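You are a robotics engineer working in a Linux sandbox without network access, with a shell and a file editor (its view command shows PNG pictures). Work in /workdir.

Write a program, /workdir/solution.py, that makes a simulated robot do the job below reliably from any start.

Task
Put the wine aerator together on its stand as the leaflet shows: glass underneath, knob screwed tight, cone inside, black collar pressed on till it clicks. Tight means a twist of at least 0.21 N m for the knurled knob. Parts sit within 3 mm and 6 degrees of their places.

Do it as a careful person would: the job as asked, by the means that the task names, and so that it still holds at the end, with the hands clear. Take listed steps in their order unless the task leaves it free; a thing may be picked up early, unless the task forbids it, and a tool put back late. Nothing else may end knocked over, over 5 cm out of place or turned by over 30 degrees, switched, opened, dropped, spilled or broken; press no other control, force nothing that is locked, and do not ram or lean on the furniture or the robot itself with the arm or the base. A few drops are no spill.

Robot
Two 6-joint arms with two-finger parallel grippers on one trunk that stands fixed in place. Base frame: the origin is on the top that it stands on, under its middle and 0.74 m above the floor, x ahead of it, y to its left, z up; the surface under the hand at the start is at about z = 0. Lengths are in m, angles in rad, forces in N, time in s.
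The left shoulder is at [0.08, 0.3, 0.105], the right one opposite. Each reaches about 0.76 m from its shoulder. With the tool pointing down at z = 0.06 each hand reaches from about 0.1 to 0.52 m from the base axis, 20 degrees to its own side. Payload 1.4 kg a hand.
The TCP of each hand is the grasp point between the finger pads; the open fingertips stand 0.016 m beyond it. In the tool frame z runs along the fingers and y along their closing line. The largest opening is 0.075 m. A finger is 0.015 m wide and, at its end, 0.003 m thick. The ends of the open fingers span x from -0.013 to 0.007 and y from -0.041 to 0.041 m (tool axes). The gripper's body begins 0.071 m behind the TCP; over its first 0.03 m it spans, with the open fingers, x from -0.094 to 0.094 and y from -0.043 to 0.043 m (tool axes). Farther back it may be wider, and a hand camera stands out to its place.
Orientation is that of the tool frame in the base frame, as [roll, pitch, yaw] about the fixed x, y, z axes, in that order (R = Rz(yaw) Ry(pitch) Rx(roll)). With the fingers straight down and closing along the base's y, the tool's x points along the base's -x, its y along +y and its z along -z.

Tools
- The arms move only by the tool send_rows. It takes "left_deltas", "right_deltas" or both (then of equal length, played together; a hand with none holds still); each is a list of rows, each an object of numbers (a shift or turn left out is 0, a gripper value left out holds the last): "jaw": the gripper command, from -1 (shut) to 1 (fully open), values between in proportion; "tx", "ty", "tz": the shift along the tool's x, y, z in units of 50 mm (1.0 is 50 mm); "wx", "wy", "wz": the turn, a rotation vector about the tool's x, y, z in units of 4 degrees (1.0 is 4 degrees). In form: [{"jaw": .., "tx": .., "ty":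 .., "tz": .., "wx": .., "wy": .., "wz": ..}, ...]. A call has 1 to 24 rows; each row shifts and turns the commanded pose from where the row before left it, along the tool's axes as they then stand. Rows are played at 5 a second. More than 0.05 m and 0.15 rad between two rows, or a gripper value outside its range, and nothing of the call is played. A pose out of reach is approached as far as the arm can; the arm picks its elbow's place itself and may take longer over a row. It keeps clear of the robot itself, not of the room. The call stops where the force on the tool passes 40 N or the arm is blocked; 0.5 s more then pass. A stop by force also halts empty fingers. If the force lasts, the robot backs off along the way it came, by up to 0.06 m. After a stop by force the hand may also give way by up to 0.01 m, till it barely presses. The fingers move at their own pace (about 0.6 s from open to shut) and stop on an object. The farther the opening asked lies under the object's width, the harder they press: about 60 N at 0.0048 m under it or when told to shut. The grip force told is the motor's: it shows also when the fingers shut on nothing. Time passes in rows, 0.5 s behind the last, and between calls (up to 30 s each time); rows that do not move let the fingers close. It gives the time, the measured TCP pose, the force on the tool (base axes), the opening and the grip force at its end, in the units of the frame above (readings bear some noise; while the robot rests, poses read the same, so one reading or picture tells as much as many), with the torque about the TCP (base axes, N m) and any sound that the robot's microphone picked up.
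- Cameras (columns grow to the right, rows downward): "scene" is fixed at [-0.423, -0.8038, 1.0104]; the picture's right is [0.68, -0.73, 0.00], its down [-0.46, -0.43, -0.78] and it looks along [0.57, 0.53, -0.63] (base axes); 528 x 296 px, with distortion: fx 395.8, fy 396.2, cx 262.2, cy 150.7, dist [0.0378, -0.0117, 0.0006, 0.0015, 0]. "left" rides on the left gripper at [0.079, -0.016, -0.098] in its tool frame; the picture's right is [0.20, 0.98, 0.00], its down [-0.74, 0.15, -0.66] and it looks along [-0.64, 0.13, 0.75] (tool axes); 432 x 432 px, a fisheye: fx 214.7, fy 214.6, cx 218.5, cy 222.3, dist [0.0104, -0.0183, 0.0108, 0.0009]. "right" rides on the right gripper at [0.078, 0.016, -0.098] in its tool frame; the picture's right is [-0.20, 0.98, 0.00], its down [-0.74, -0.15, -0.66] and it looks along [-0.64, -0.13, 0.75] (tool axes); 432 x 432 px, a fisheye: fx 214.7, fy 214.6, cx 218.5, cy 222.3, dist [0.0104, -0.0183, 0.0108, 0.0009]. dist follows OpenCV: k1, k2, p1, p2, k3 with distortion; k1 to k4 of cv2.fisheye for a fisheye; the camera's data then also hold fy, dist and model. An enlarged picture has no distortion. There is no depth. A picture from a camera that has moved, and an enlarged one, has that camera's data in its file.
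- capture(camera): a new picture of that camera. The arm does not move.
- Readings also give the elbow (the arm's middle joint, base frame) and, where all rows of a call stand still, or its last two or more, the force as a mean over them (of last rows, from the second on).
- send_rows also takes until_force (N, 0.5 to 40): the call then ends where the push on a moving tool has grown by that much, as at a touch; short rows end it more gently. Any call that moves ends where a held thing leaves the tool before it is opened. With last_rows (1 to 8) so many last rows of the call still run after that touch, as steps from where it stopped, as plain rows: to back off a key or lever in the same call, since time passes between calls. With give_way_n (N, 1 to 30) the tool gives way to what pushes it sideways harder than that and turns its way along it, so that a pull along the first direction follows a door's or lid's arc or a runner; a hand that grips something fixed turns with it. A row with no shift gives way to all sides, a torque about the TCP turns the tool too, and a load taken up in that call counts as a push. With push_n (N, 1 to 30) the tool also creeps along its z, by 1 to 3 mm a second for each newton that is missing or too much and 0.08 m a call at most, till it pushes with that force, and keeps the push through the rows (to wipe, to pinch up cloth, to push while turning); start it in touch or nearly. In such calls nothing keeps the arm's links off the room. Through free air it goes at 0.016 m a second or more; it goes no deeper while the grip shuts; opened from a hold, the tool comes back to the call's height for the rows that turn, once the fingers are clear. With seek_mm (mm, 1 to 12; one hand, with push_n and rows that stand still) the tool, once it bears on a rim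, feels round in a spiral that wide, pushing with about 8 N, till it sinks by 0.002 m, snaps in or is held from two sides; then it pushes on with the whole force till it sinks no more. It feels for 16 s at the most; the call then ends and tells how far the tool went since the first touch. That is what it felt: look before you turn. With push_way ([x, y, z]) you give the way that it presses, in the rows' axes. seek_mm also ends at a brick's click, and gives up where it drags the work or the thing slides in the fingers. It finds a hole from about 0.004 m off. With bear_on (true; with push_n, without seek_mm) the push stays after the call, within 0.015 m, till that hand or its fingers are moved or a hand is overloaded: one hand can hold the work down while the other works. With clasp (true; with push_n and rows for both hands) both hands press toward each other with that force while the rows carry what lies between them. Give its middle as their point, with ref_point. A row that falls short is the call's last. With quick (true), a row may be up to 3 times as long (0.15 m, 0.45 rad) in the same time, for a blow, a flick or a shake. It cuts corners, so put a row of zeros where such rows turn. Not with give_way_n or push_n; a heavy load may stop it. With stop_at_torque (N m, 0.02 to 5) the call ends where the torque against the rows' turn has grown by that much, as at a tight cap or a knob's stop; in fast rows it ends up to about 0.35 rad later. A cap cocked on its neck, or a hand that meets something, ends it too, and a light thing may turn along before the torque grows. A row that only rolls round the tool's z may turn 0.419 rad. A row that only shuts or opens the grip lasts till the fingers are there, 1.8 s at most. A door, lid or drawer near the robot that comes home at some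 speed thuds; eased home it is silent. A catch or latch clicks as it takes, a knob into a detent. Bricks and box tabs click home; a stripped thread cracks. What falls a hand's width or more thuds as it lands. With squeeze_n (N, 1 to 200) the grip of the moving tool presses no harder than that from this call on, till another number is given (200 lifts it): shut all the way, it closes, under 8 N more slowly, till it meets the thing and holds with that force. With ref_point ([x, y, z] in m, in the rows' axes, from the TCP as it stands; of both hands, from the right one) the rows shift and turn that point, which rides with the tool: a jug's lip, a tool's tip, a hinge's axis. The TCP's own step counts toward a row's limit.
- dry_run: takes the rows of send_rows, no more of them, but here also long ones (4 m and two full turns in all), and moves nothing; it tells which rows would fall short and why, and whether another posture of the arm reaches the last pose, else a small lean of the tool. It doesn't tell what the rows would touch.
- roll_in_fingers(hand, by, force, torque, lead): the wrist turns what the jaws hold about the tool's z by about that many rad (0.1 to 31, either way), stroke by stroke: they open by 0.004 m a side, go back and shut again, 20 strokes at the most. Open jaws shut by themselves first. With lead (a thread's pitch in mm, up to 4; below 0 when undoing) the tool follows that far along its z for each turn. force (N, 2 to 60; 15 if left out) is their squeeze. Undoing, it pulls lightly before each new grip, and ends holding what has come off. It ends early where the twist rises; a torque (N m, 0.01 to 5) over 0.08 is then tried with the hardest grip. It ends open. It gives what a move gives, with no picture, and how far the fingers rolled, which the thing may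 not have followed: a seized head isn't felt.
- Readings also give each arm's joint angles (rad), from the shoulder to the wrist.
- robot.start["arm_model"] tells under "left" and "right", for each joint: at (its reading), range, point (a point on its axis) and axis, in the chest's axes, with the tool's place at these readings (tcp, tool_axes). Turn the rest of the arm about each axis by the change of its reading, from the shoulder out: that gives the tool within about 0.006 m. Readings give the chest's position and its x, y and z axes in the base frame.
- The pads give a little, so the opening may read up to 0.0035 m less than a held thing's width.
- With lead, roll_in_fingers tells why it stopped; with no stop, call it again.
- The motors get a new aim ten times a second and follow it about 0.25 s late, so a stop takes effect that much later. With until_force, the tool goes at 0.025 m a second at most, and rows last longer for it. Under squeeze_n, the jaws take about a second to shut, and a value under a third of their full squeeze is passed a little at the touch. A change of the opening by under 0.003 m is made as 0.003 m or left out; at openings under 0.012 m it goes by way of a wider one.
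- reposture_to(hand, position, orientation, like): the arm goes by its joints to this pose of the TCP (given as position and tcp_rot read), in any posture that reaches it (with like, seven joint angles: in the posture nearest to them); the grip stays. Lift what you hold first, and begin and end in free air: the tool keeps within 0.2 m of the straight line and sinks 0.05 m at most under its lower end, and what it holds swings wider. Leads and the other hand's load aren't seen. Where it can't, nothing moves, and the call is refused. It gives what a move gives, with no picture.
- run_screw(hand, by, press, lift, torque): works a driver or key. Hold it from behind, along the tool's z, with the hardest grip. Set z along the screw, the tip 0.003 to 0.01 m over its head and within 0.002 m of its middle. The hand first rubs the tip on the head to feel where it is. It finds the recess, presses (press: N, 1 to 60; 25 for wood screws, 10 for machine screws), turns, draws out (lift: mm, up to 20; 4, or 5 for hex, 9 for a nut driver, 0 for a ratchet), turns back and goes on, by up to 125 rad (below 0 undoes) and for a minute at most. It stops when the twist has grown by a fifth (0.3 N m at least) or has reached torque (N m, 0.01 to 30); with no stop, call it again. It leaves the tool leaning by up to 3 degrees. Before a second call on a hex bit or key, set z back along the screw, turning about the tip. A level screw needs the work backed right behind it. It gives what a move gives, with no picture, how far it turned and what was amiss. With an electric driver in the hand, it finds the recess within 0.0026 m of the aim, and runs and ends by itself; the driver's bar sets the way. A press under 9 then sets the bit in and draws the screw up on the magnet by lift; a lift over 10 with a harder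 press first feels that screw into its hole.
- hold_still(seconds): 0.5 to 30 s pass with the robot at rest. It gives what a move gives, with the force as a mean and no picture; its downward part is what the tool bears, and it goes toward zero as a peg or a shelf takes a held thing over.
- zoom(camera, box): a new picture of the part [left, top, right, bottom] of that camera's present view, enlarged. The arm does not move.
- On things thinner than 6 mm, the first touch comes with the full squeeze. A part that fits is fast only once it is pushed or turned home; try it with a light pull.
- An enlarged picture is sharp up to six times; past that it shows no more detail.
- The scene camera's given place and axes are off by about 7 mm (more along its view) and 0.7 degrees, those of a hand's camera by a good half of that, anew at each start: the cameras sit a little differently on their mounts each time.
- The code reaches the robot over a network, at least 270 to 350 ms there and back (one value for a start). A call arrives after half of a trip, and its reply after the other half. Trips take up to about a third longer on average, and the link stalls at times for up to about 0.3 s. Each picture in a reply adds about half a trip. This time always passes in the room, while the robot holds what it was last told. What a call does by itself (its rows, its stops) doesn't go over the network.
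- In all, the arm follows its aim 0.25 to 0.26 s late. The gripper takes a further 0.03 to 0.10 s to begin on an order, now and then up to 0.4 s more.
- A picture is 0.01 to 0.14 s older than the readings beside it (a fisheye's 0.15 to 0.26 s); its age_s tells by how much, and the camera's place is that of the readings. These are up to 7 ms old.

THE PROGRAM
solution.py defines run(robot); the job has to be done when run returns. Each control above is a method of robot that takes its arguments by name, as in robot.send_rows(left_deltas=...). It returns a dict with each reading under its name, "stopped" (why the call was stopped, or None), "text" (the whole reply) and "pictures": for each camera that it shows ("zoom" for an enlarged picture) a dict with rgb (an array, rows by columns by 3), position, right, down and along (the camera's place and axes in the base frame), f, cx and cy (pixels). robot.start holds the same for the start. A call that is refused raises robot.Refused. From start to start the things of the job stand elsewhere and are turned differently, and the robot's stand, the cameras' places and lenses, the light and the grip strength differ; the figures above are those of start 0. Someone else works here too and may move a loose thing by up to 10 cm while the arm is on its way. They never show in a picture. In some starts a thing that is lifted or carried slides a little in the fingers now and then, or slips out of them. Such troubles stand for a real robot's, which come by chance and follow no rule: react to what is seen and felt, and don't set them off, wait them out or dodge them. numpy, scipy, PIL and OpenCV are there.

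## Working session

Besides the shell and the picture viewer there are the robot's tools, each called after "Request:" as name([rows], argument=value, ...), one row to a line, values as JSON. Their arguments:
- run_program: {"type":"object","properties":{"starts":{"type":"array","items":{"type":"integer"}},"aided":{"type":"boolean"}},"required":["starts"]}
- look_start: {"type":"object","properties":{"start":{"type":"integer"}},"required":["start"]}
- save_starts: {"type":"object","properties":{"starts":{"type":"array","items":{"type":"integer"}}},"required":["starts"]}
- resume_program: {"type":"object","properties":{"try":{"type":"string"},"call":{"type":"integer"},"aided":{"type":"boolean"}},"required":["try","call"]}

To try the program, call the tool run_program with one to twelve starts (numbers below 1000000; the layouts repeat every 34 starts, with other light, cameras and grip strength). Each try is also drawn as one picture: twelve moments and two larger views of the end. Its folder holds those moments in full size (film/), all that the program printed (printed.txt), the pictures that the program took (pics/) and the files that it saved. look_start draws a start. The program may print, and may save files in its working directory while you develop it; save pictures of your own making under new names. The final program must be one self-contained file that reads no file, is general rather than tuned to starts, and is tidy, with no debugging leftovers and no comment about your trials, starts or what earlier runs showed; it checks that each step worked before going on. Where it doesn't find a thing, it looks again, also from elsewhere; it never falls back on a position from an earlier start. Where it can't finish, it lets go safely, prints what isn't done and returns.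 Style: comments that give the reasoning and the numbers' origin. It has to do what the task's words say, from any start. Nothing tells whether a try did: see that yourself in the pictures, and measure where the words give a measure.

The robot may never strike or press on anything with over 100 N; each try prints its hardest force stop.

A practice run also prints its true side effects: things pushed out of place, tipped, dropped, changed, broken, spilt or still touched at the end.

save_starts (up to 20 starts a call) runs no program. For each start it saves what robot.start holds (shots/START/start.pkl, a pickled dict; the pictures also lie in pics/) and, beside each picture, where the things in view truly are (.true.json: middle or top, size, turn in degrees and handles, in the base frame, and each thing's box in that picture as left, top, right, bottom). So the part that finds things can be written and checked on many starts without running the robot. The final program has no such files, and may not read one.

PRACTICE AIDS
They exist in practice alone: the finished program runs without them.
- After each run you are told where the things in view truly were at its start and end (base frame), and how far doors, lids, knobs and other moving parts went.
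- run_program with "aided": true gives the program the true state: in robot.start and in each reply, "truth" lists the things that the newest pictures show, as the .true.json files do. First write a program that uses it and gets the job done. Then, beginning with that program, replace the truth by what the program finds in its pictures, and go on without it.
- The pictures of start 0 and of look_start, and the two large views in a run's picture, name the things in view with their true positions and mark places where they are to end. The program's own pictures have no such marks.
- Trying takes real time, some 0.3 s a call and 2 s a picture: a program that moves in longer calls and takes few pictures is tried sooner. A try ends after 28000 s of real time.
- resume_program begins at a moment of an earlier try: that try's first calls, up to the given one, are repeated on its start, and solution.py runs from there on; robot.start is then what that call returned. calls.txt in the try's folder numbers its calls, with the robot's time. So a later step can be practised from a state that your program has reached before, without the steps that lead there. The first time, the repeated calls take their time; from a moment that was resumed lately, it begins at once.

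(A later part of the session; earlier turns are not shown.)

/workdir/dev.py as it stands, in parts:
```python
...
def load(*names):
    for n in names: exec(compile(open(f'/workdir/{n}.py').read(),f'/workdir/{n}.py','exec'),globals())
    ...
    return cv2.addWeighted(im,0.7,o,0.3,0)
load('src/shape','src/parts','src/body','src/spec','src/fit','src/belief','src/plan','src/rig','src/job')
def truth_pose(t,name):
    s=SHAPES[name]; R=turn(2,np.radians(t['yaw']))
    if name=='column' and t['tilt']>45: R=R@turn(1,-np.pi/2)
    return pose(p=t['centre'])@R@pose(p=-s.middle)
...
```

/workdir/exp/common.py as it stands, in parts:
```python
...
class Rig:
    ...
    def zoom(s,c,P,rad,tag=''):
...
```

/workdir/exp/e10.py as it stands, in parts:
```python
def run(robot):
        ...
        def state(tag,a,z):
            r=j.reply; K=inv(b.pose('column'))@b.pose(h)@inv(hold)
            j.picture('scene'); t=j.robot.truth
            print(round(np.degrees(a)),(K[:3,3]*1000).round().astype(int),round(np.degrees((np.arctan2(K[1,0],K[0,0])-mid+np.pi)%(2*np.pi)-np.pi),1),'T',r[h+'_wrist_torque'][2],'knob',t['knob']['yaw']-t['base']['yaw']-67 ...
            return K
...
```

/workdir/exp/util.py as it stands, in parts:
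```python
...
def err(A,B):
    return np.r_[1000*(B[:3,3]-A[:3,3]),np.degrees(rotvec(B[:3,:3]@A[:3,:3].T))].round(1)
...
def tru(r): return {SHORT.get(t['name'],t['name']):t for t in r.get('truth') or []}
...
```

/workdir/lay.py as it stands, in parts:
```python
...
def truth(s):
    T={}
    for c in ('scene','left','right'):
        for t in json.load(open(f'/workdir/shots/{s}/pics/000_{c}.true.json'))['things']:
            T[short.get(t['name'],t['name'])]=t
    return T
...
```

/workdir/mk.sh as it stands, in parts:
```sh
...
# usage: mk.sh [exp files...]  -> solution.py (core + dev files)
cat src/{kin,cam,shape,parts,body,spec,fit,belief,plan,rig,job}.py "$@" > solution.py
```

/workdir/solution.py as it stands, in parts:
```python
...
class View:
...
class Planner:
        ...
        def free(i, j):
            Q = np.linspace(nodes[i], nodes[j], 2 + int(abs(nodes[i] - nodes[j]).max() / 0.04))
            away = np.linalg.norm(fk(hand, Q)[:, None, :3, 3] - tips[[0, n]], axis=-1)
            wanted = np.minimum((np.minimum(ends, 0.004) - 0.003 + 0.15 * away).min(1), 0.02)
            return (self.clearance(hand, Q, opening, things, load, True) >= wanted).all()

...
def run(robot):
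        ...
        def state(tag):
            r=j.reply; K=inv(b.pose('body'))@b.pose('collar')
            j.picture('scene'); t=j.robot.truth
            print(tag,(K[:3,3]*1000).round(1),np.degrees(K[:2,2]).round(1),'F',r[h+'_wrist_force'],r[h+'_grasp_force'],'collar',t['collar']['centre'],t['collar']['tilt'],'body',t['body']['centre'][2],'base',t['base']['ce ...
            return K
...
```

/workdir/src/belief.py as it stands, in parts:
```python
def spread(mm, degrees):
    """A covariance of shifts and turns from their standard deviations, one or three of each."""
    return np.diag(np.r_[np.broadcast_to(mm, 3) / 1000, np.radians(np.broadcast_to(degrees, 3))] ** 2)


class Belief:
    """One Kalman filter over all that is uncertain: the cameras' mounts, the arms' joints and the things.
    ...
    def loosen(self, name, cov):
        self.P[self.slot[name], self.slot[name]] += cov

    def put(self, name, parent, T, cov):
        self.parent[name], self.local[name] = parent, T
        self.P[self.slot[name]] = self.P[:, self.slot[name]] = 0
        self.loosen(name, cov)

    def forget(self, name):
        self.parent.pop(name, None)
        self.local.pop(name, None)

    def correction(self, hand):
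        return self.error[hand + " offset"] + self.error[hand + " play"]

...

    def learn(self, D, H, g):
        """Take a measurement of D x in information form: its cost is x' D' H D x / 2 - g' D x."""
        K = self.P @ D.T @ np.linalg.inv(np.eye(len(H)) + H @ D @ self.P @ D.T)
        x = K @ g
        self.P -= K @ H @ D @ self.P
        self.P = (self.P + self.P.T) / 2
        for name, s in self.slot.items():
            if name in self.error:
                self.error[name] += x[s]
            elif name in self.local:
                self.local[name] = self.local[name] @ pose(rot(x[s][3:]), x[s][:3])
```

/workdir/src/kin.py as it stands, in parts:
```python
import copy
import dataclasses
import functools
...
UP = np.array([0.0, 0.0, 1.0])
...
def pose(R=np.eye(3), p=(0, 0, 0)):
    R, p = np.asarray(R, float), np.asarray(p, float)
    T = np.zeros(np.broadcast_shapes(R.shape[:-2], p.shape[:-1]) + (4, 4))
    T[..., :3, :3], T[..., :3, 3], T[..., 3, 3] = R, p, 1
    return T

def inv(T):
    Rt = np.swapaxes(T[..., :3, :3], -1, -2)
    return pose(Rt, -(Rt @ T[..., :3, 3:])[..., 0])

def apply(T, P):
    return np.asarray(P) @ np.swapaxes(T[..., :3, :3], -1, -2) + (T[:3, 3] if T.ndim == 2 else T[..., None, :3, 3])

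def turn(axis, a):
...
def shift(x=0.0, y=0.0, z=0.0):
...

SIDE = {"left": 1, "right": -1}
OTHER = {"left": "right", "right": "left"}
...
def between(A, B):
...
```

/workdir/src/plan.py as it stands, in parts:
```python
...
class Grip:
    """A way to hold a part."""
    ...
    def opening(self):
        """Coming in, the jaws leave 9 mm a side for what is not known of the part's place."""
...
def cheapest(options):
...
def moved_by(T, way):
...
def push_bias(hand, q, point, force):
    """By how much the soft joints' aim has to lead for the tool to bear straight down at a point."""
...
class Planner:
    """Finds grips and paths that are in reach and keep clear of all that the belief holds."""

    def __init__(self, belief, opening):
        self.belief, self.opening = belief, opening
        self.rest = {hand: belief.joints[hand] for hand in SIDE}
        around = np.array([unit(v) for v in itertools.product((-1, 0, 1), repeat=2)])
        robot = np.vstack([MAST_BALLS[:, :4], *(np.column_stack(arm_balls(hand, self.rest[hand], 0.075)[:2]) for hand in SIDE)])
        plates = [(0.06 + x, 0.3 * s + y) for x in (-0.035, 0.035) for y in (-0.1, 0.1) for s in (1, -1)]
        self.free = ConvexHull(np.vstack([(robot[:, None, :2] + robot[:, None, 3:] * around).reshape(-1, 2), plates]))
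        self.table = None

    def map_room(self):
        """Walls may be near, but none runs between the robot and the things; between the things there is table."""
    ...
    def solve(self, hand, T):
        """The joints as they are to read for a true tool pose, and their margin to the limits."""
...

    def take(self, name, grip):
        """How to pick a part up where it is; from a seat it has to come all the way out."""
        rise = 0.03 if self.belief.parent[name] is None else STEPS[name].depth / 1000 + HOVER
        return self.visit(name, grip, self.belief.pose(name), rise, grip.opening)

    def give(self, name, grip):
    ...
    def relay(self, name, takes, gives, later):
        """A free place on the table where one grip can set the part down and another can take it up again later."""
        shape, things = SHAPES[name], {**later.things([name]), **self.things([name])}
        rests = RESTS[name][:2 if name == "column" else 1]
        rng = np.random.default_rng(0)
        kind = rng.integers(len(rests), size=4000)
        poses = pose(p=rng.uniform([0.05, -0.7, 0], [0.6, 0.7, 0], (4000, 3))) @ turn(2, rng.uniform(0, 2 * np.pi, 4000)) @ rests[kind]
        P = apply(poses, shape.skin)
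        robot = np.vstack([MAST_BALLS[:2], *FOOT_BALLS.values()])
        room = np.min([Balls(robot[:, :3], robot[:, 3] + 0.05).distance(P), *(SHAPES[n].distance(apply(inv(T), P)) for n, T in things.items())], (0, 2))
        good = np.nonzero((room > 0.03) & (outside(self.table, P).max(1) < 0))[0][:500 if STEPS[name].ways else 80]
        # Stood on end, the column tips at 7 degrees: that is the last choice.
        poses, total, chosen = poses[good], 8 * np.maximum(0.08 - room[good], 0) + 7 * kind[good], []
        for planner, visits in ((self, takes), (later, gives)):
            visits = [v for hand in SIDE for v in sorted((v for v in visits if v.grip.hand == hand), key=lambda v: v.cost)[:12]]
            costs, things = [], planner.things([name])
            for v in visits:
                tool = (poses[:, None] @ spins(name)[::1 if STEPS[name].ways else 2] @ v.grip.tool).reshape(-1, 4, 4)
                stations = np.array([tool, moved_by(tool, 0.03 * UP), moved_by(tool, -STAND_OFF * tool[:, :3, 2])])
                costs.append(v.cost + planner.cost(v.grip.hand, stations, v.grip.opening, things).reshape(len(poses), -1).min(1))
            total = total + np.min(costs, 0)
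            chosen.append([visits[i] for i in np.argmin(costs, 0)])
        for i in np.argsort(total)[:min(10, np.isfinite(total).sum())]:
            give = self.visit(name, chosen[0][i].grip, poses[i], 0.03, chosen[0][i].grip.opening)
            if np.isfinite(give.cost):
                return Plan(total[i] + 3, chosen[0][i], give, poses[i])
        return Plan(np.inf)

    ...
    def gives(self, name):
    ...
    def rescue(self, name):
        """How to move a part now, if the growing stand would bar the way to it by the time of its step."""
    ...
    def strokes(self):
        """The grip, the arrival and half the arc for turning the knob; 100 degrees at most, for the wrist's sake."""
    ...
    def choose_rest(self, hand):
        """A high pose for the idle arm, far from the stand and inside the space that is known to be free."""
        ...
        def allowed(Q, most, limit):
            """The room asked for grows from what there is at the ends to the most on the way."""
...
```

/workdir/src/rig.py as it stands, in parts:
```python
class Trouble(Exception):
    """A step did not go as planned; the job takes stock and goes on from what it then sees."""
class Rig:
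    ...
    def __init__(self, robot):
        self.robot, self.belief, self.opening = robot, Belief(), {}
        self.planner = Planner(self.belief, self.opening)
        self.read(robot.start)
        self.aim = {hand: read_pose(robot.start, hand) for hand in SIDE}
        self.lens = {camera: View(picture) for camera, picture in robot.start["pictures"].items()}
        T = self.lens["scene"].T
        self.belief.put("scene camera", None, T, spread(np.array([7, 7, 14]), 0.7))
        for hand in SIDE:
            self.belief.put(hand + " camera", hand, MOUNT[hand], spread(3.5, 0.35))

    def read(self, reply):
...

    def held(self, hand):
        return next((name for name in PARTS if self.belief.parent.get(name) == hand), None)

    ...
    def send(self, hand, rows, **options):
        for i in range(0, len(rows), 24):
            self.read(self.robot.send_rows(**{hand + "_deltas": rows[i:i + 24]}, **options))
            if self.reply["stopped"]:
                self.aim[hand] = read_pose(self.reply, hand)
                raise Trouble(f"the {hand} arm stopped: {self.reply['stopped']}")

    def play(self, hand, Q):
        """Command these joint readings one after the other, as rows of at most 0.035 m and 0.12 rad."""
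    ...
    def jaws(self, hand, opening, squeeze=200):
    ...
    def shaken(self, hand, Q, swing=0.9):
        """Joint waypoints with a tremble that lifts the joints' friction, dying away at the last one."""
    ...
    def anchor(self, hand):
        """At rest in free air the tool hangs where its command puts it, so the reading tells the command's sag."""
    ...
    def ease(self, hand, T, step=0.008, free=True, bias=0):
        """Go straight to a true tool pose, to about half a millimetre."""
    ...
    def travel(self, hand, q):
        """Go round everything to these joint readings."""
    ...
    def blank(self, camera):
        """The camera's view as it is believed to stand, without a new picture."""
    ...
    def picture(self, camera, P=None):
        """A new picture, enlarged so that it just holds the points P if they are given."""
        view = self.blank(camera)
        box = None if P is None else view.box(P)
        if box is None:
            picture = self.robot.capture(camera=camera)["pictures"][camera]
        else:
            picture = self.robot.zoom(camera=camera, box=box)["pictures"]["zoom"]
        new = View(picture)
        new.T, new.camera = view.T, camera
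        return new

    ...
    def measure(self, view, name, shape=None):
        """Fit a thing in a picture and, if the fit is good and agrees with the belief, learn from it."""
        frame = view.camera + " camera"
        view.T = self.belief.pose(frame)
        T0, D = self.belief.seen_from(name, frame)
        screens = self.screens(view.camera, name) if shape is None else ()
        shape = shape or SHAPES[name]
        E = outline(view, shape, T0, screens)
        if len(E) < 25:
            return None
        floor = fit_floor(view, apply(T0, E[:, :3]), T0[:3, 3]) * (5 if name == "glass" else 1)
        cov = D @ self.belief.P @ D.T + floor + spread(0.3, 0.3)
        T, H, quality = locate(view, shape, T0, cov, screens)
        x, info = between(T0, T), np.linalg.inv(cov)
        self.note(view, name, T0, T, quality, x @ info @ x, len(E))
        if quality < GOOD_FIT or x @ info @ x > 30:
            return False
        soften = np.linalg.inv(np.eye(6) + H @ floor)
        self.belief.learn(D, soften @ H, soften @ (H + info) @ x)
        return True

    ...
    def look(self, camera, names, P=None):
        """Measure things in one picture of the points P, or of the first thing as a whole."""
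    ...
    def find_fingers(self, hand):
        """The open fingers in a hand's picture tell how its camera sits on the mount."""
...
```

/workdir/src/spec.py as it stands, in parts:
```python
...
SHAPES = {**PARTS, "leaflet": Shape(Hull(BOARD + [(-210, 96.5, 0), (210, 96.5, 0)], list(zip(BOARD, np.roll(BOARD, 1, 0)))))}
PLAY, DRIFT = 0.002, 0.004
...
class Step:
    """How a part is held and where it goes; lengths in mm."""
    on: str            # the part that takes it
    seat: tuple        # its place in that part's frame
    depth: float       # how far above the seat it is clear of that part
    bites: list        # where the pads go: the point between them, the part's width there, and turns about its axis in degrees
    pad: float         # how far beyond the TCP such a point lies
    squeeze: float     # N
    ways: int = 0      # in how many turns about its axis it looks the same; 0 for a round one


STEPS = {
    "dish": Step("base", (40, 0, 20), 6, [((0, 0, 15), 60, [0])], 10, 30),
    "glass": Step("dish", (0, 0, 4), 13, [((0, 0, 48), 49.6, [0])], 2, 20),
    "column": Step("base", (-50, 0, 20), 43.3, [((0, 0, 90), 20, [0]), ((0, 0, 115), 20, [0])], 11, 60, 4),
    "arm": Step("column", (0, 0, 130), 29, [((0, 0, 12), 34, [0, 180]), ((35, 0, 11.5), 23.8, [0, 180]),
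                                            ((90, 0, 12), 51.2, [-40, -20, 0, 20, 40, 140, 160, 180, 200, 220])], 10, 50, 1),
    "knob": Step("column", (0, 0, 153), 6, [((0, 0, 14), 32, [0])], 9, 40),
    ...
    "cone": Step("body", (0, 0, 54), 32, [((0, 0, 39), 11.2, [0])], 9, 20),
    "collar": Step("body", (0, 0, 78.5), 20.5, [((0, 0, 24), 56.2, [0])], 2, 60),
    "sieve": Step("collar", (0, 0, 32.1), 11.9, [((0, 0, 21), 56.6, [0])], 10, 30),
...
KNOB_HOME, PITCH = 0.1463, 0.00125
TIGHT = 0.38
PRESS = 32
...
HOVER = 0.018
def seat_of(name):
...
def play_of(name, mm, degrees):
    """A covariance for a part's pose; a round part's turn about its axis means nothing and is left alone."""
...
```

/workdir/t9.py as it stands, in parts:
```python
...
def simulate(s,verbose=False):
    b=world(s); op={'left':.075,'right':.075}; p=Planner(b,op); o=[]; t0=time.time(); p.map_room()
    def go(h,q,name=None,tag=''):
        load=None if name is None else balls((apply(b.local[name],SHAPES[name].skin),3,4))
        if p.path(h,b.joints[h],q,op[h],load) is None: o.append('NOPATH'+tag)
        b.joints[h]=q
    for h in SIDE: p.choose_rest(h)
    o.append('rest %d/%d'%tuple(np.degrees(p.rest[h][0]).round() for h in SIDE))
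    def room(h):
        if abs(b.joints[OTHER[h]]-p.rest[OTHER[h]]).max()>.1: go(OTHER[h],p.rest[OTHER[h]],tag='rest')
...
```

```bash
cd /workdir && python - <<'E'
s=open('src/kin.py').read()
s=s.replace("import copy\n","import contextlib\nimport copy\n")
open('src/kin.py','w').write(s)

s=open('src/spec.py').read()
s=s.replace('''    ways: int = 0      # in how many turns about its axis it looks the same; 0 for a round one
''','''    ways: int = 0      # in how many turns about its axis it looks the same; 0 for a round one
    free: float = 0    # how much of the depth it only passes round a thin stud or stem
''')
s=s.replace("10, 50, 1),","10, 50, 1, 14.2),").replace("[0])], 2, 60),","[0])], 2, 60, 0, 13),")
s+='''

def on_table(T, mm, degrees, lift=0.3):
    """A covariance, in its own axes, for a thing at pose T that may have slid and turned on the table."""
    R = np.kron(np.eye(2), T[:3, :3])
    return R.T @ spread([mm, mm, lift], [lift, lift, degrees]) @ R
'''
open('src/spec.py','w').write(s)
s=open('src/belief.py').read()
s=s.replace("np.r_[np.broadcast_to(mm, 3) / 1000,","np.r_[np.broadcast_to(mm, 3) / 1000,")
s=s.replace('''    def learn(self''','''    def relax(self, hand, size=PLAY):
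        """Draw the play anew: under load the links give way beyond what the motors read, and spring back after."""
        self.error[hand + " play"][:] = 0
        s = self.slot[hand + " play"]
        self.P[s] = self.P[:, s] = 0
        self.loosen(hand + " play", np.eye(6) * size ** 2)

    def root(self, name):
        """The thing on the table or in a hand that this one rides on."""
        return self.root(self.parent[name]) if self.parent[name] in SHAPES else name

    def learn(self''')
open('src/belief.py','w').write(s)

s=open('src/rig.py').read()
s=s.replace('''        self.robot, self.belief, self.opening = robot, Belief(), {}
        self.planner = Planner(self.belief, self.opening)
        self.read(robot.start)
''','''        self.robot, self.belief, self.opening, self.heard = robot, Belief(), {}, ""
        self.read(robot.start)
        self.planner = Planner(self.belief)
''')
s=s.replace('''    def held(self, hand):''','''    def call(self, control, **arguments):
        try:
            reply = getattr(self.robot, control)(**arguments)
        except self.robot.Refused as refusal:
            raise Trouble(f"{control} was refused: {refusal}")
        self.heard += "".join(row for row in reply["text"].splitlines() if row.startswith("heard"))
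        return reply

    def held(self, hand):''')
s=s.replace('self.robot.send_rows(**{hand + "_deltas": rows[i:i + 24]}, **options)','self.call("send_rows", **{hand + "_deltas": rows[i:i + 24]}, **options)')
s=s.replace('self.robot.capture(camera=camera)','self.call("capture", camera=camera)').replace('self.robot.zoom(camera=camera, box=box)','self.call("zoom", camera=camera, box=box)')
open('src/rig.py','w').write(s)
s=open('src/plan.py').read()
s=s.replace('''    def __init__(self, belief, opening):
        self.belief, self.opening = belief, opening
''','''    def __init__(self, belief):
        self.belief = belief
''')
s=s.replace('''        for planner, visits in ((self, takes), (later, gives)):
''','''        for planner, visits in ((self, takes), (later, gives))[:2 if gives else 1]:
''')
open('src/plan.py','w').write(s)
for f in ('t9.py','t12.py'):
    s=open(f).read().replace('Planner(b,op)','Planner(b)'); open(f,'w').write(s)
E
cat > src/job.py <<'E'

def ring(T, radius, low, high):
    return apply(T, [(x * radius, y * radius, z) for x, y in ((1, 0), (-1, 0), (0, 1), (0, -1)) for z in (low, high)])


class Job(Finder):
    """The steps of the leaflet, each checked before the next."""

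    def __init__(self, robot):
        super().__init__(robot)
        self.done, self.grip = [], {}

    # ---- taking and leaving

    def to_rest(self, hand):
        if abs(self.belief.joints[hand] - self.planner.rest[hand]).max() > 0.1:
            self.travel(hand, self.planner.rest[hand])

    def grasps(self, hand):
        """The pads give, so the opening reads up to 3.5 mm under the part's width."""
        return -0.005 < self.opening[hand] - self.grip[hand].width < 0.003

    def withdraw(self, visit):
        hand = visit.grip.hand
        self.jaws(hand, visit.grip.parting)
        self.belief.relax(hand)
        self.ease(hand, moved_by(self.belief.pose(hand), visit.way))

    @contextlib.contextmanager
    def close_quarters(self, visit, rise):
        """On trouble among the parts, get clear the way the hand came: straight up with a part, else with open jaws."""
        hand = visit.grip.hand
        try:
            yield
        except Trouble:
            self.check_hold(hand)
            if self.held(hand):
                self.belief.relax(hand)
                self.ease(hand, moved_by(self.belief.pose(hand), rise * UP), 0.004)
            else:
                self.withdraw(visit)
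            raise

    def check_hold(self, hand):
        name = self.held(hand)
        if name and not self.grasps(hand):
            self.lose(name)

    def reach(self, name, visit):
        """Bring the open jaws round a part, looking at it three times or more on the way in."""
        hand, b = visit.grip.hand, self.belief

        def tool(back=0):
            return moved_by(b.pose(name) @ visit.spin @ visit.grip.tool, back * visit.way)

        self.to_rest(OTHER[hand])
        self.jaws(hand, visit.grip.opening)
        self.travel(hand, self.planner.solve(hand, tool(1))[0])
        self.nudged(b.root(name), 2)
        self.confirm(hand, [name, b.root(name)], needed=True)
        self.ease(hand, tool(0.55))
        with self.close_quarters(visit, 0):
            self.confirm(hand, [name])
            for _ in range(3):
                self.ease(hand, tool())
                self.confirm(hand, [name])
                if np.linalg.norm(between(b.pose(hand), tool())[:3]) < 0.0013:
                    break

    def shut(self, name, grip, squeeze):
        self.grip[grip.hand] = grip
        self.jaws(grip.hand, 0, squeeze)
        if not self.grasps(grip.hand):
            raise Trouble(f"the fingers shut to {self.opening[grip.hand] * 1000:.0f} mm on the {name}")

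    def pick(self, name, visit):
        hand, b = visit.grip.hand, self.belief
        rise = self.planner.rise(name)
        self.reach(name, visit)
        with self.close_quarters(visit, 0):
            self.shut(name, visit.grip, STEPS[name].squeeze)
            b.put(name, hand, inv(visit.grip.tool), play_of(name, 1.3, 2.0))
            self.ease(hand, moved_by(b.pose(hand), rise * UP), 0.004)
        self.confirm(hand, [name])

    def carry(self, name, T):
        """Bring the held part to about this pose, and see how it sits in the fingers there."""
        b = self.belief
        hand = b.parent[name]
        self.to_rest(OTHER[hand])
        self.travel(hand, self.planner.solve(hand, T @ inv(b.local[name]))[0])
        b.loosen(name, play_of(name, 1, 1.5))
        self.confirm(hand, [name])

    def set_down(self, name, visit, spot):
        """Leave the held part on the table; 1 mm of overshoot makes sure that it touches."""
        hand, b = visit.grip.hand, self.belief
        self.carry(name, moved_by(spot @ visit.spin, 0.03 * UP))
        with self.close_quarters(visit, 0.03):
            for height in (0.008, -0.001):
                self.ease(hand, moved_by(spot @ visit.spin, height * UP) @ inv(b.local[name]), 0.003, free=height > 0)
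        b.put(name, None, spot, on_table(spot, 2.5, 2))
        self.withdraw(visit)
        self.confirm(hand, [name], needed=True)

    # ---- fitting

    def seat_view(self, name, hand):
        """Measure the held part against the mouth of its seat."""
        b, step = self.belief, STEPS[name]
        mouth = b.pose(step.on) @ seat_of(name) @ shift(z=(step.depth - step.free) / 1000)
        b.loosen(name, play_of(name, 0.3, 0.4))
        self.confirm(hand, [step.on, name], ring(mouth, min(SHAPES[name].high[1] + 0.008, 0.04), -0.02, 0.03))

    def line_up(self, name, hand, goal, height):
        """Let the held part hang that high over its seat. The chamfers take up 2 mm or more; half of that is allowed."""
        b = self.belief
        for _ in range(5):
            self.ease(hand, goal(height) @ inv(b.local[name]), 0.004)
            self.seat_view(name, hand)
            off = between(b.pose(name), goal(height))
            self.say("line up", name, (off[:3] * 1000).round(1), np.degrees(off[3:]).round(1))
            if np.linalg.norm(off[:2]) < 0.001 and abs(off[2]) < 0.003 and np.linalg.norm(off[3:]) < 0.015:
                return
        if np.linalg.norm(off[:2]) > 0.002 or np.linalg.norm(off[3:]) > 0.04:
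            raise Trouble(f"the {name} can't be lined up with its seat")

    def lower(self, name, hand, goal, mouth):
        """Lower the part for as long as it is seen to follow, and give the height that it has got to."""
        b = self.belief
        for height in (*np.arange(mouth - 0.006, 0.003, -0.014), 0):
            self.ease(hand, goal(height) @ inv(b.local[name]), 0.002, free=False)
            b.relax(hand, 0.008)
            self.seat_view(name, hand)
            off = between(goal(0), b.pose(name))
            b.relax(hand)
            self.say("down", name, round(height * 1000, 1), (off[:3] * 1000).round(1), np.degrees(off[3:]).round(1))
            if off[2] > height + 0.004:
                break
        return off[2]

    def fit(self, name, visit):
        """Set the held part into its seat and let go."""
        hand, b, step = visit.grip.hand, self.belief, STEPS[name]
        depth, mouth = step.depth / 1000, (step.depth - step.free) / 1000

        def goal(height):
            return b.pose(step.on) @ seat_of(name) @ shift(z=height) @ visit.spin

        self.carry(name, goal(depth + HOVER))
        self.nudged("base", 1)
        for thing in dict.fromkeys(("base", step.on)):
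            self.confirm(hand, [thing])
        self.look("scene", [step.on, name])
        with self.close_quarters(visit, depth + 0.004):
            for height in dict.fromkeys((depth + 0.004, mouth + 0.004)):
                self.line_up(name, hand, goal, height)
            height = self.lower(name, hand, goal, mouth)
            # Once it is 4 mm in, the seat guides it and its weight takes it home.
            if height > mouth - min(0.004, mouth / 2):
                raise Trouble(f"the {name} stands on the rim of its seat")
            if name == "collar":
                self.press(hand)
            self.ease(hand, b.pose(hand), free=False)
        b.put(name, step.on, seat_of(name), play_of(name, [0.7, 0.7, 2], [1, 1, 2.5]))
        self.withdraw(visit)
        self.confirm(hand, [name, step.on], needed=True)

    def seated(self, name):
        """Whether a part is in its place, to two thirds of the 3 mm and 6 degrees that are allowed."""
        b = self.belief
        if b.parent[name] != STEPS[name].on:
            return False
        off = between(seat_of(name), b.local[name])
        if name == "knob":
            off[2] -= np.clip(off[2], KNOB_HOME - seat_of(name)[2, 3], 0)
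        self.say("seated?", name, (off[:3] * 1000).round(1), np.degrees(off[3:]).round(1))
        return np.linalg.norm(off[:3]) < 0.0022 and np.linalg.norm(off[3:5 + bool(STEPS[name].ways)]) < np.radians(4)

    def press(self, hand):
        """Bear down on the gripped collar, harder by 4 N at a time, until it is heard to snap."""
        T, mouth = self.belief.pose(hand), apply(self.belief.pose("collar"), 0.02 * UP)
        q = self.planner.solve(hand, T)[0]
        for force in range(4, PRESS + 1, 4):
            if "snap" in self.heard:
                break
            self.ease(hand, T, 0.004, False, push_bias(hand, q, mouth, force))
            self.say("press", force, self.reply[hand + "_wrist_force"], self.heard)
        self.ease(hand, T, 0.004, False)

    def press_again(self):
        visit = cheapest(self.planner.gives("collar"))
        if visit is None:
            raise Trouble("no grip can press the collar")
        self.reach("collar", visit)
        with self.close_quarters(visit, 0):
            self.shut("collar", visit.grip, STEPS["collar"].squeeze)
            self.press(visit.grip.hand)
        self.withdraw(visit)
        if "snap" not in self.heard:
            raise Trouble("the collar has not clicked")

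    def tighten(self):
        """Turn the knob clockwise, stroke by stroke, until it holds the twist TIGHT after a fresh grip."""
        b, visit = self.belief, self.planner.strokes()
        if visit is None:
            raise Trouble("no grip can turn the knob")
        hand = visit.grip.hand

        def tool(angle):
            return b.pose("column") @ shift(z=b.local["knob"][2, 3]) @ visit.spin @ turn(2, angle) @ visit.grip.tool

        def swing(start, end):
            angles = np.linspace(start, end, 2 + int(abs(end - start) / 0.13))[1:]
            self.play(hand, self.shaken(hand, self.planner.solve(hand, np.array([tool(a) for a in angles]))[0]))

        def centre():
            self.anchor(hand)
            self.nudged("base", 0.5)
            b.loosen("knob", spread([0, 0, 0.3], 0))
            self.confirm(hand, ["knob", "arm", "column"], ring(b.pose("knob"), 0.03, -0.04, 0.025))

        self.reach("knob", visit)
        angle, firm = 0, 0
        with self.close_quarters(visit, 0):
            # The stud's free 7 mm take 5.4 turns; a third more strokes than that are allowed.
            for _ in range(int(1.35 * 5.4 * np.pi / visit.half) + 4):
                self.jaws(hand, visit.grip.parting)
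                centre()
                swing(angle, visit.half)
                centre()
                if np.linalg.norm(between(b.pose(hand), tool(visit.half))[:2]) > 0.0008:
                    self.ease(hand, tool(visit.half))
                # A light grip slips before the stand is dragged round. The last turn is felt in steps of 10 degrees.
                near = b.local["knob"][2, 3] < KNOB_HOME + 0.7 * PITCH or firm
                self.shut("knob", visit.grip, 200 if near else 22)
                stops = np.linspace(visit.half, -visit.half, 1 + int(2 * visit.half / 0.17) if near else 2)
                for start, angle in zip(stops, stops[1:]):
                    swing(start, angle)
                    twist = self.reply[hand + "_wrist_torque"][2]
                    if near and twist >= TIGHT:
                        break
                self.say("stroke", near, round(b.local["knob"][2, 3] * 1000, 1), round(np.degrees(angle)), twist)
                if near and twist >= TIGHT and b.local["knob"][2, 3] < KNOB_HOME + PITCH:
                    firm += 1
                    if firm == 2:
                        break
                else:
                    b.local["knob"] = shift(z=-PITCH * (visit.half - angle) / (2 * np.pi)) @ b.local["knob"]
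            else:
                raise Trouble("the knob does not get tight")
        self.withdraw(visit)
        b.put("arm", "column", seat_of("arm"), play_of("arm", 0.3, [0.4, 0.4, 1.5]))
        self.nudged("base", 2)
        self.confirm(hand, ["base", "arm", "knob"])

    # ---- the whole job

    def move(self, name, plan):
        if self.belief.parent[name] not in SIDE:
            self.pick(name, plan.take)
        if plan.spot is None:
            self.fit(name, plan.give)
        else:
            self.set_down(name, plan.give, plan.spot)

    def advance(self, name):
        """Do the next thing that a step needs."""
        b = self.belief
        if not self.seated(name):
            hand = b.parent[name]
            plan = self.planner.plan(name, self.grip[hand] if hand in SIDE else None)
            if plan is None:
                raise Trouble(f"no way is found to bring the {name} to its place")
            self.say("plan", name, round(plan.cost, 1), plan.take.grip.hand, plan.spot is not None)
            self.move(name, plan)
            return
        if name == "knob":
            self.tighten()
        if name == "collar" and "snap" not in self.heard:
            self.press_again()
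        self.done.append(name)

    def work(self):
        self.survey()
        for name in list(STEPS)[3:]:
            if plan := self.planner.rescue(name):
                self.move(name, plan)
        troubles = 0
        for _ in range(60):
            todo = [name for name in STEPS if name not in self.done]
            if not todo or troubles > 12:
                break
            try:
                if troubles:
                    self.find_lost()
                self.advance(todo[0])
            except Trouble as trouble:
                troubles += 1
                print(f"Trouble with the {todo[0]}: {trouble}")
                for hand in SIDE:
                    self.check_hold(hand)
        for hand in SIDE:
            self.to_rest(hand)
E
cat > src/find.py <<'E'

class Finder(Rig):

    def __init__(self, robot):
        super().__init__(robot)
        self.lost = {}

    def nudged(self, name, mm):
        """Allow that a thing on the table has been pushed a little."""
        if self.belief.parent[name] is None:
            self.belief.loosen(name, on_table(self.belief.pose(name), mm, mm * (name == "base" or name in ("column", "arm")), 0))

    def lose(self, name):
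        """Strike a thing and all on it from the belief, and note where it was last."""
        b = self.belief
        for other in [other for other, parent in b.parent.items() if parent == name]:
            self.lose(other)
        self.lost[name] = b.pose(name)[:3, 3]
        b.forget(name)

    def confirm(self, camera, names, P=None, needed=False):
        """Measure things where they are believed to be; one that is not there is sought close by, else given up as lost."""
        b = self.belief
        names = list(dict.fromkeys(names))
        for name, seen in self.look(camera, names, P).items():
            if seen is False or (seen is None and needed and name == names[0]):
                kept = b.P.copy()
                self.nudged(b.root(name), 5)
                if b.parent[name] is not None:
                    b.loosen(name, play_of(name, 4, 6))
                if not self.look(camera, [name])[name]:
                    b.P = kept
                    if not self.look("scene", [name])[name]:
                        self.lose(name)
                        raise Trouble(f"the {name} is not where it was")
E
python - <<'E'
s=open('/workdir/src/plan.py').read()
s=s.replace('''    def take(self, name, grip):
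        """How to pick a part up where it is; from a seat it has to come all the way out."""
        rise = 0.03 if self.belief.parent[name] is None else STEPS[name].depth / 1000 + HOVER
        return self.visit(name, grip, self.belief.pose(name), rise, grip.opening)
''','''    def rise(self, name):
        """How far a part is lifted straight up; from a seat it has to come all the way out."""
        return 0.03 if self.belief.parent[name] is None else STEPS[name].depth / 1000 + HOVER

    def take(self, name, grip):
        return self.visit(name, grip, self.belief.pose(name), self.rise(name), grip.opening)
''')
open('/workdir/src/plan.py','w').write(s)
E
sed -i 's/plan,rig,job/plan,rig,find,job/' mk.sh; sed -i "s#'src/rig','src/job'#'src/rig','src/find','src/job'#" dev.py
cat > exp/harness.py <<'E'
import pickle,time,traceback,os
class Spy:
    """counts calls, keeps the last truth"""
    def __init__(s,robot,n=0): s.robot=robot; s.start=robot.start; s.Refused=robot.Refused; s.n=n; s.truth=tru(robot.start); s.clock=robot.start['clock']; s.job=None; s.fresh=set(s.truth)
    def __getattr__(s,k):
        f=getattr(s.robot,k)
        def g(**a):
            s.n+=1; r=f(**a); t=tru(r); s.clock=r.get('clock',s.clock); s.last=r
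            if k!='send_rows': s.fresh=set(t)
            for n,v in t.items():
                o=s.truth.get(n); held=s.job is not None and s.job.belief.parent.get(n) in SIDE
                if o and not held and n not in getattr(s,'was_held',()) and (np.linalg.norm(np.subtract(v['centre'],o['centre']))>.0035 or abs(v['tilt']-o['tilt'])>5) and n!='knob':
                    print('   MOVED',s.n,n,o['centre'],'->',v['centre'],o['yaw'],v['yaw'],'tilt',v['tilt'])
                s.was_held=(set(getattr(s,'was_held',()))-{n})|({n} if held else set())
            s.truth.update(t)
            if k=='send_rows':
                extra=[l for l in r['text'].split('\n') if not l.startswith(('left_','right_','clock','chest','left joints allow','right joints allow'))]
                if extra: print('   TEXT',s.n,' | '.join(extra)[:300])
            return r
        return g
def dev(base):
  class Dev(base):
    fits=[]
    def say(s,*a): print('%3d %4.0fs cpu%4.0f'%(s.robot.n,s.robot.clock,time.process_time()),*a,flush=True)
    def note(s,view,name,T0,T,q,m,n,cov=None):
        t=s.robot.truth.get(name); e=''
        if t: e=(1000*(apply(T,SHAPES[name].middle)-t['centre'])).round(0)
        print('      fit%d@%d %s %s q=%.2f m=%.1f n=%d move'%(len(s.fits),s.robot.n,view.camera,name,q,m,n),err(T0,T),'vs truth',e)
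        s.fits.append(dict(view={k:getattr(view,k) for k in ('T','f','c','model','dist','size','camera')},name=name,T0=T0,T=T,q=q,m=m,n=n,cov=cov,call=s.robot.n,truth=dict(s.robot.truth),
            things={k:s.belief.pose(k) for k in SHAPES if k in s.belief.local},parent=dict(s.belief.parent),hands={h:(s.belief.pose(h),s.opening[h],s.belief.joints[h]+s.belief.correction(h)) for h in SIDE}))
    def dump(s): pickle.dump(s.fits,open('fits.pkl','wb'))
    def advance(s,name):
        s.checkpoint(); super().advance(name)
    def checkpoint(s):
        def plain(v):
            if isinstance(v,View): return ('View',{a:getattr(v,a) for a in ('rgb','T','f','c','model','dist','size')})
            if isinstance(v,Grip): return ('Grip',v.__dict__)
            if isinstance(v,dict): return {k:plain(x) for k,x in v.items()}
            return v
        p=s.planner
        d=dict(belief=s.belief.__dict__,planner=dict(rest=p.rest,free=p.free.points,table=p.table.points),truth=s.robot.truth,
               more=plain({k:v for k,v in s.__dict__.items() if k not in ('belief','planner','robot','reply')}))
        pickle.dump(d,open('ck_%d.pkl'%s.robot.n,'wb')); s.dump()
  return Dev
def restore(cls,robot,run,n):
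    d=pickle.load(open(f'/workdir/runs/{run}/ck_{n}.pkl','rb')); s=cls.__new__(cls); s.robot=Spy(robot,n); s.robot.job=s; s.robot.truth={**d['truth'],**s.robot.truth}
    s.belief=Belief(); s.belief.__dict__.update(d['belief'])
    def full(v):
        if isinstance(v,tuple) and len(v)==2 and v[0]=='View': o=View.__new__(View); o.__dict__.update(v[1]); return o
        if isinstance(v,tuple) and len(v)==2 and v[0]=='Grip': return Grip(**v[1])
        if isinstance(v,dict): return {k:full(x) for k,x in v.items()}
        return v
    s.__dict__.update(full(d['more'])); s.planner=p=Planner(s.belief); p.rest=d['planner']['rest']; p.free=ConvexHull(d['planner']['free']); p.table=ConvexHull(d['planner']['table'])
    s.reply=robot.start
    return s
class Aided:
    """finds things by the truth"""
    def from_truth(j,n):
        T=truth_pose(j.robot.truth[n],n); j.belief.put(n,None,T,on_table(T,8,3 if n in('base','leaflet','column','arm') else 0))
    def survey(j):
        for n in j.robot.truth: j.from_truth(n)
        for h in SIDE: j.find_fingers(h)
        for n in ('base','column','body','arm','collar','dish','sieve','cone','knob','glass','leaflet'):
            if n in j.belief.local: j.look('scene',[n])
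        for h in SIDE:
            v=j.blank(h)
            for n in ('base','arm','body','collar','column','dish'):
                if n in j.belief.local: j.measure(v,n)
        j.planner.map_room()
        for h in SIDE: j.planner.choose_rest(h)
        if len(j.robot.truth)<11:
            for h in SIDE: j.to_rest(h); j.picture(h)
            j.picture('scene')
            for n in j.robot.truth:
                if n not in j.belief.local: j.from_truth(n)
            j.planner.map_room()
    def find_lost(j):
        if not j.lost: return
        for c in ('scene','left','right'): j.picture(c)
        for n in [n for n in SHAPES if n in j.lost]:
            t=j.robot.truth[n]; print('   LOST',n,'last',j.lost.pop(n).round(3),t)
            if n!='base' and np.linalg.norm(apply(j.belief.pose(STEPS[n].on)@seat_of(n),SHAPES[n].middle)-t['centre'])<.012 if n in STEPS and STEPS[n].on in j.belief.local else False:
                j.belief.put(n,STEPS[n].on,seat_of(n),play_of(n,2,2))
            elif t['foot_top_z'][0]>.004 or (t['tilt']>5 and n!='column'): raise RuntimeError('tumbled')
            else: j.from_truth(n); j.look('scene',[n])
E
cat > exp/e12.py <<'E'
def run(robot):
    class J(Aided,Job): pass
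    j=dev(J)(Spy(robot)); j.robot.job=j
    try: j.work()
    except Exception: traceback.print_exc()
    j.say('DONE',j.done); j.dump()
E
sed -i 's/self.note(view, name, T0, T, quality, x @ info @ x, len(E))/self.note(view, name, T0, T, quality, x @ info @ x, len(E), cov)/' src/rig.py
cat >> src/rig.py <<'E'

    def say(self, *a):
        pass
E
./mk.sh exp/util.py exp/harness.py exp/e12.py; python -c "
import solution,json
print(json.load(open('shots/0/pics/000_scene.true.json'))['things'][0])"; python -m pyflakes solution.py | head
```

```text
{'name': 'slate base', 'centre': [0.355, 0.024, 0.03], 'size': [0.18, 0.11, 0.06], 'yaw': -62.0, 'tilt': 0, 'foot_top_z': [0.0, 0.06], 'box': [217, 156, 266, 186]}
python3.13: No module named pyflakes
```

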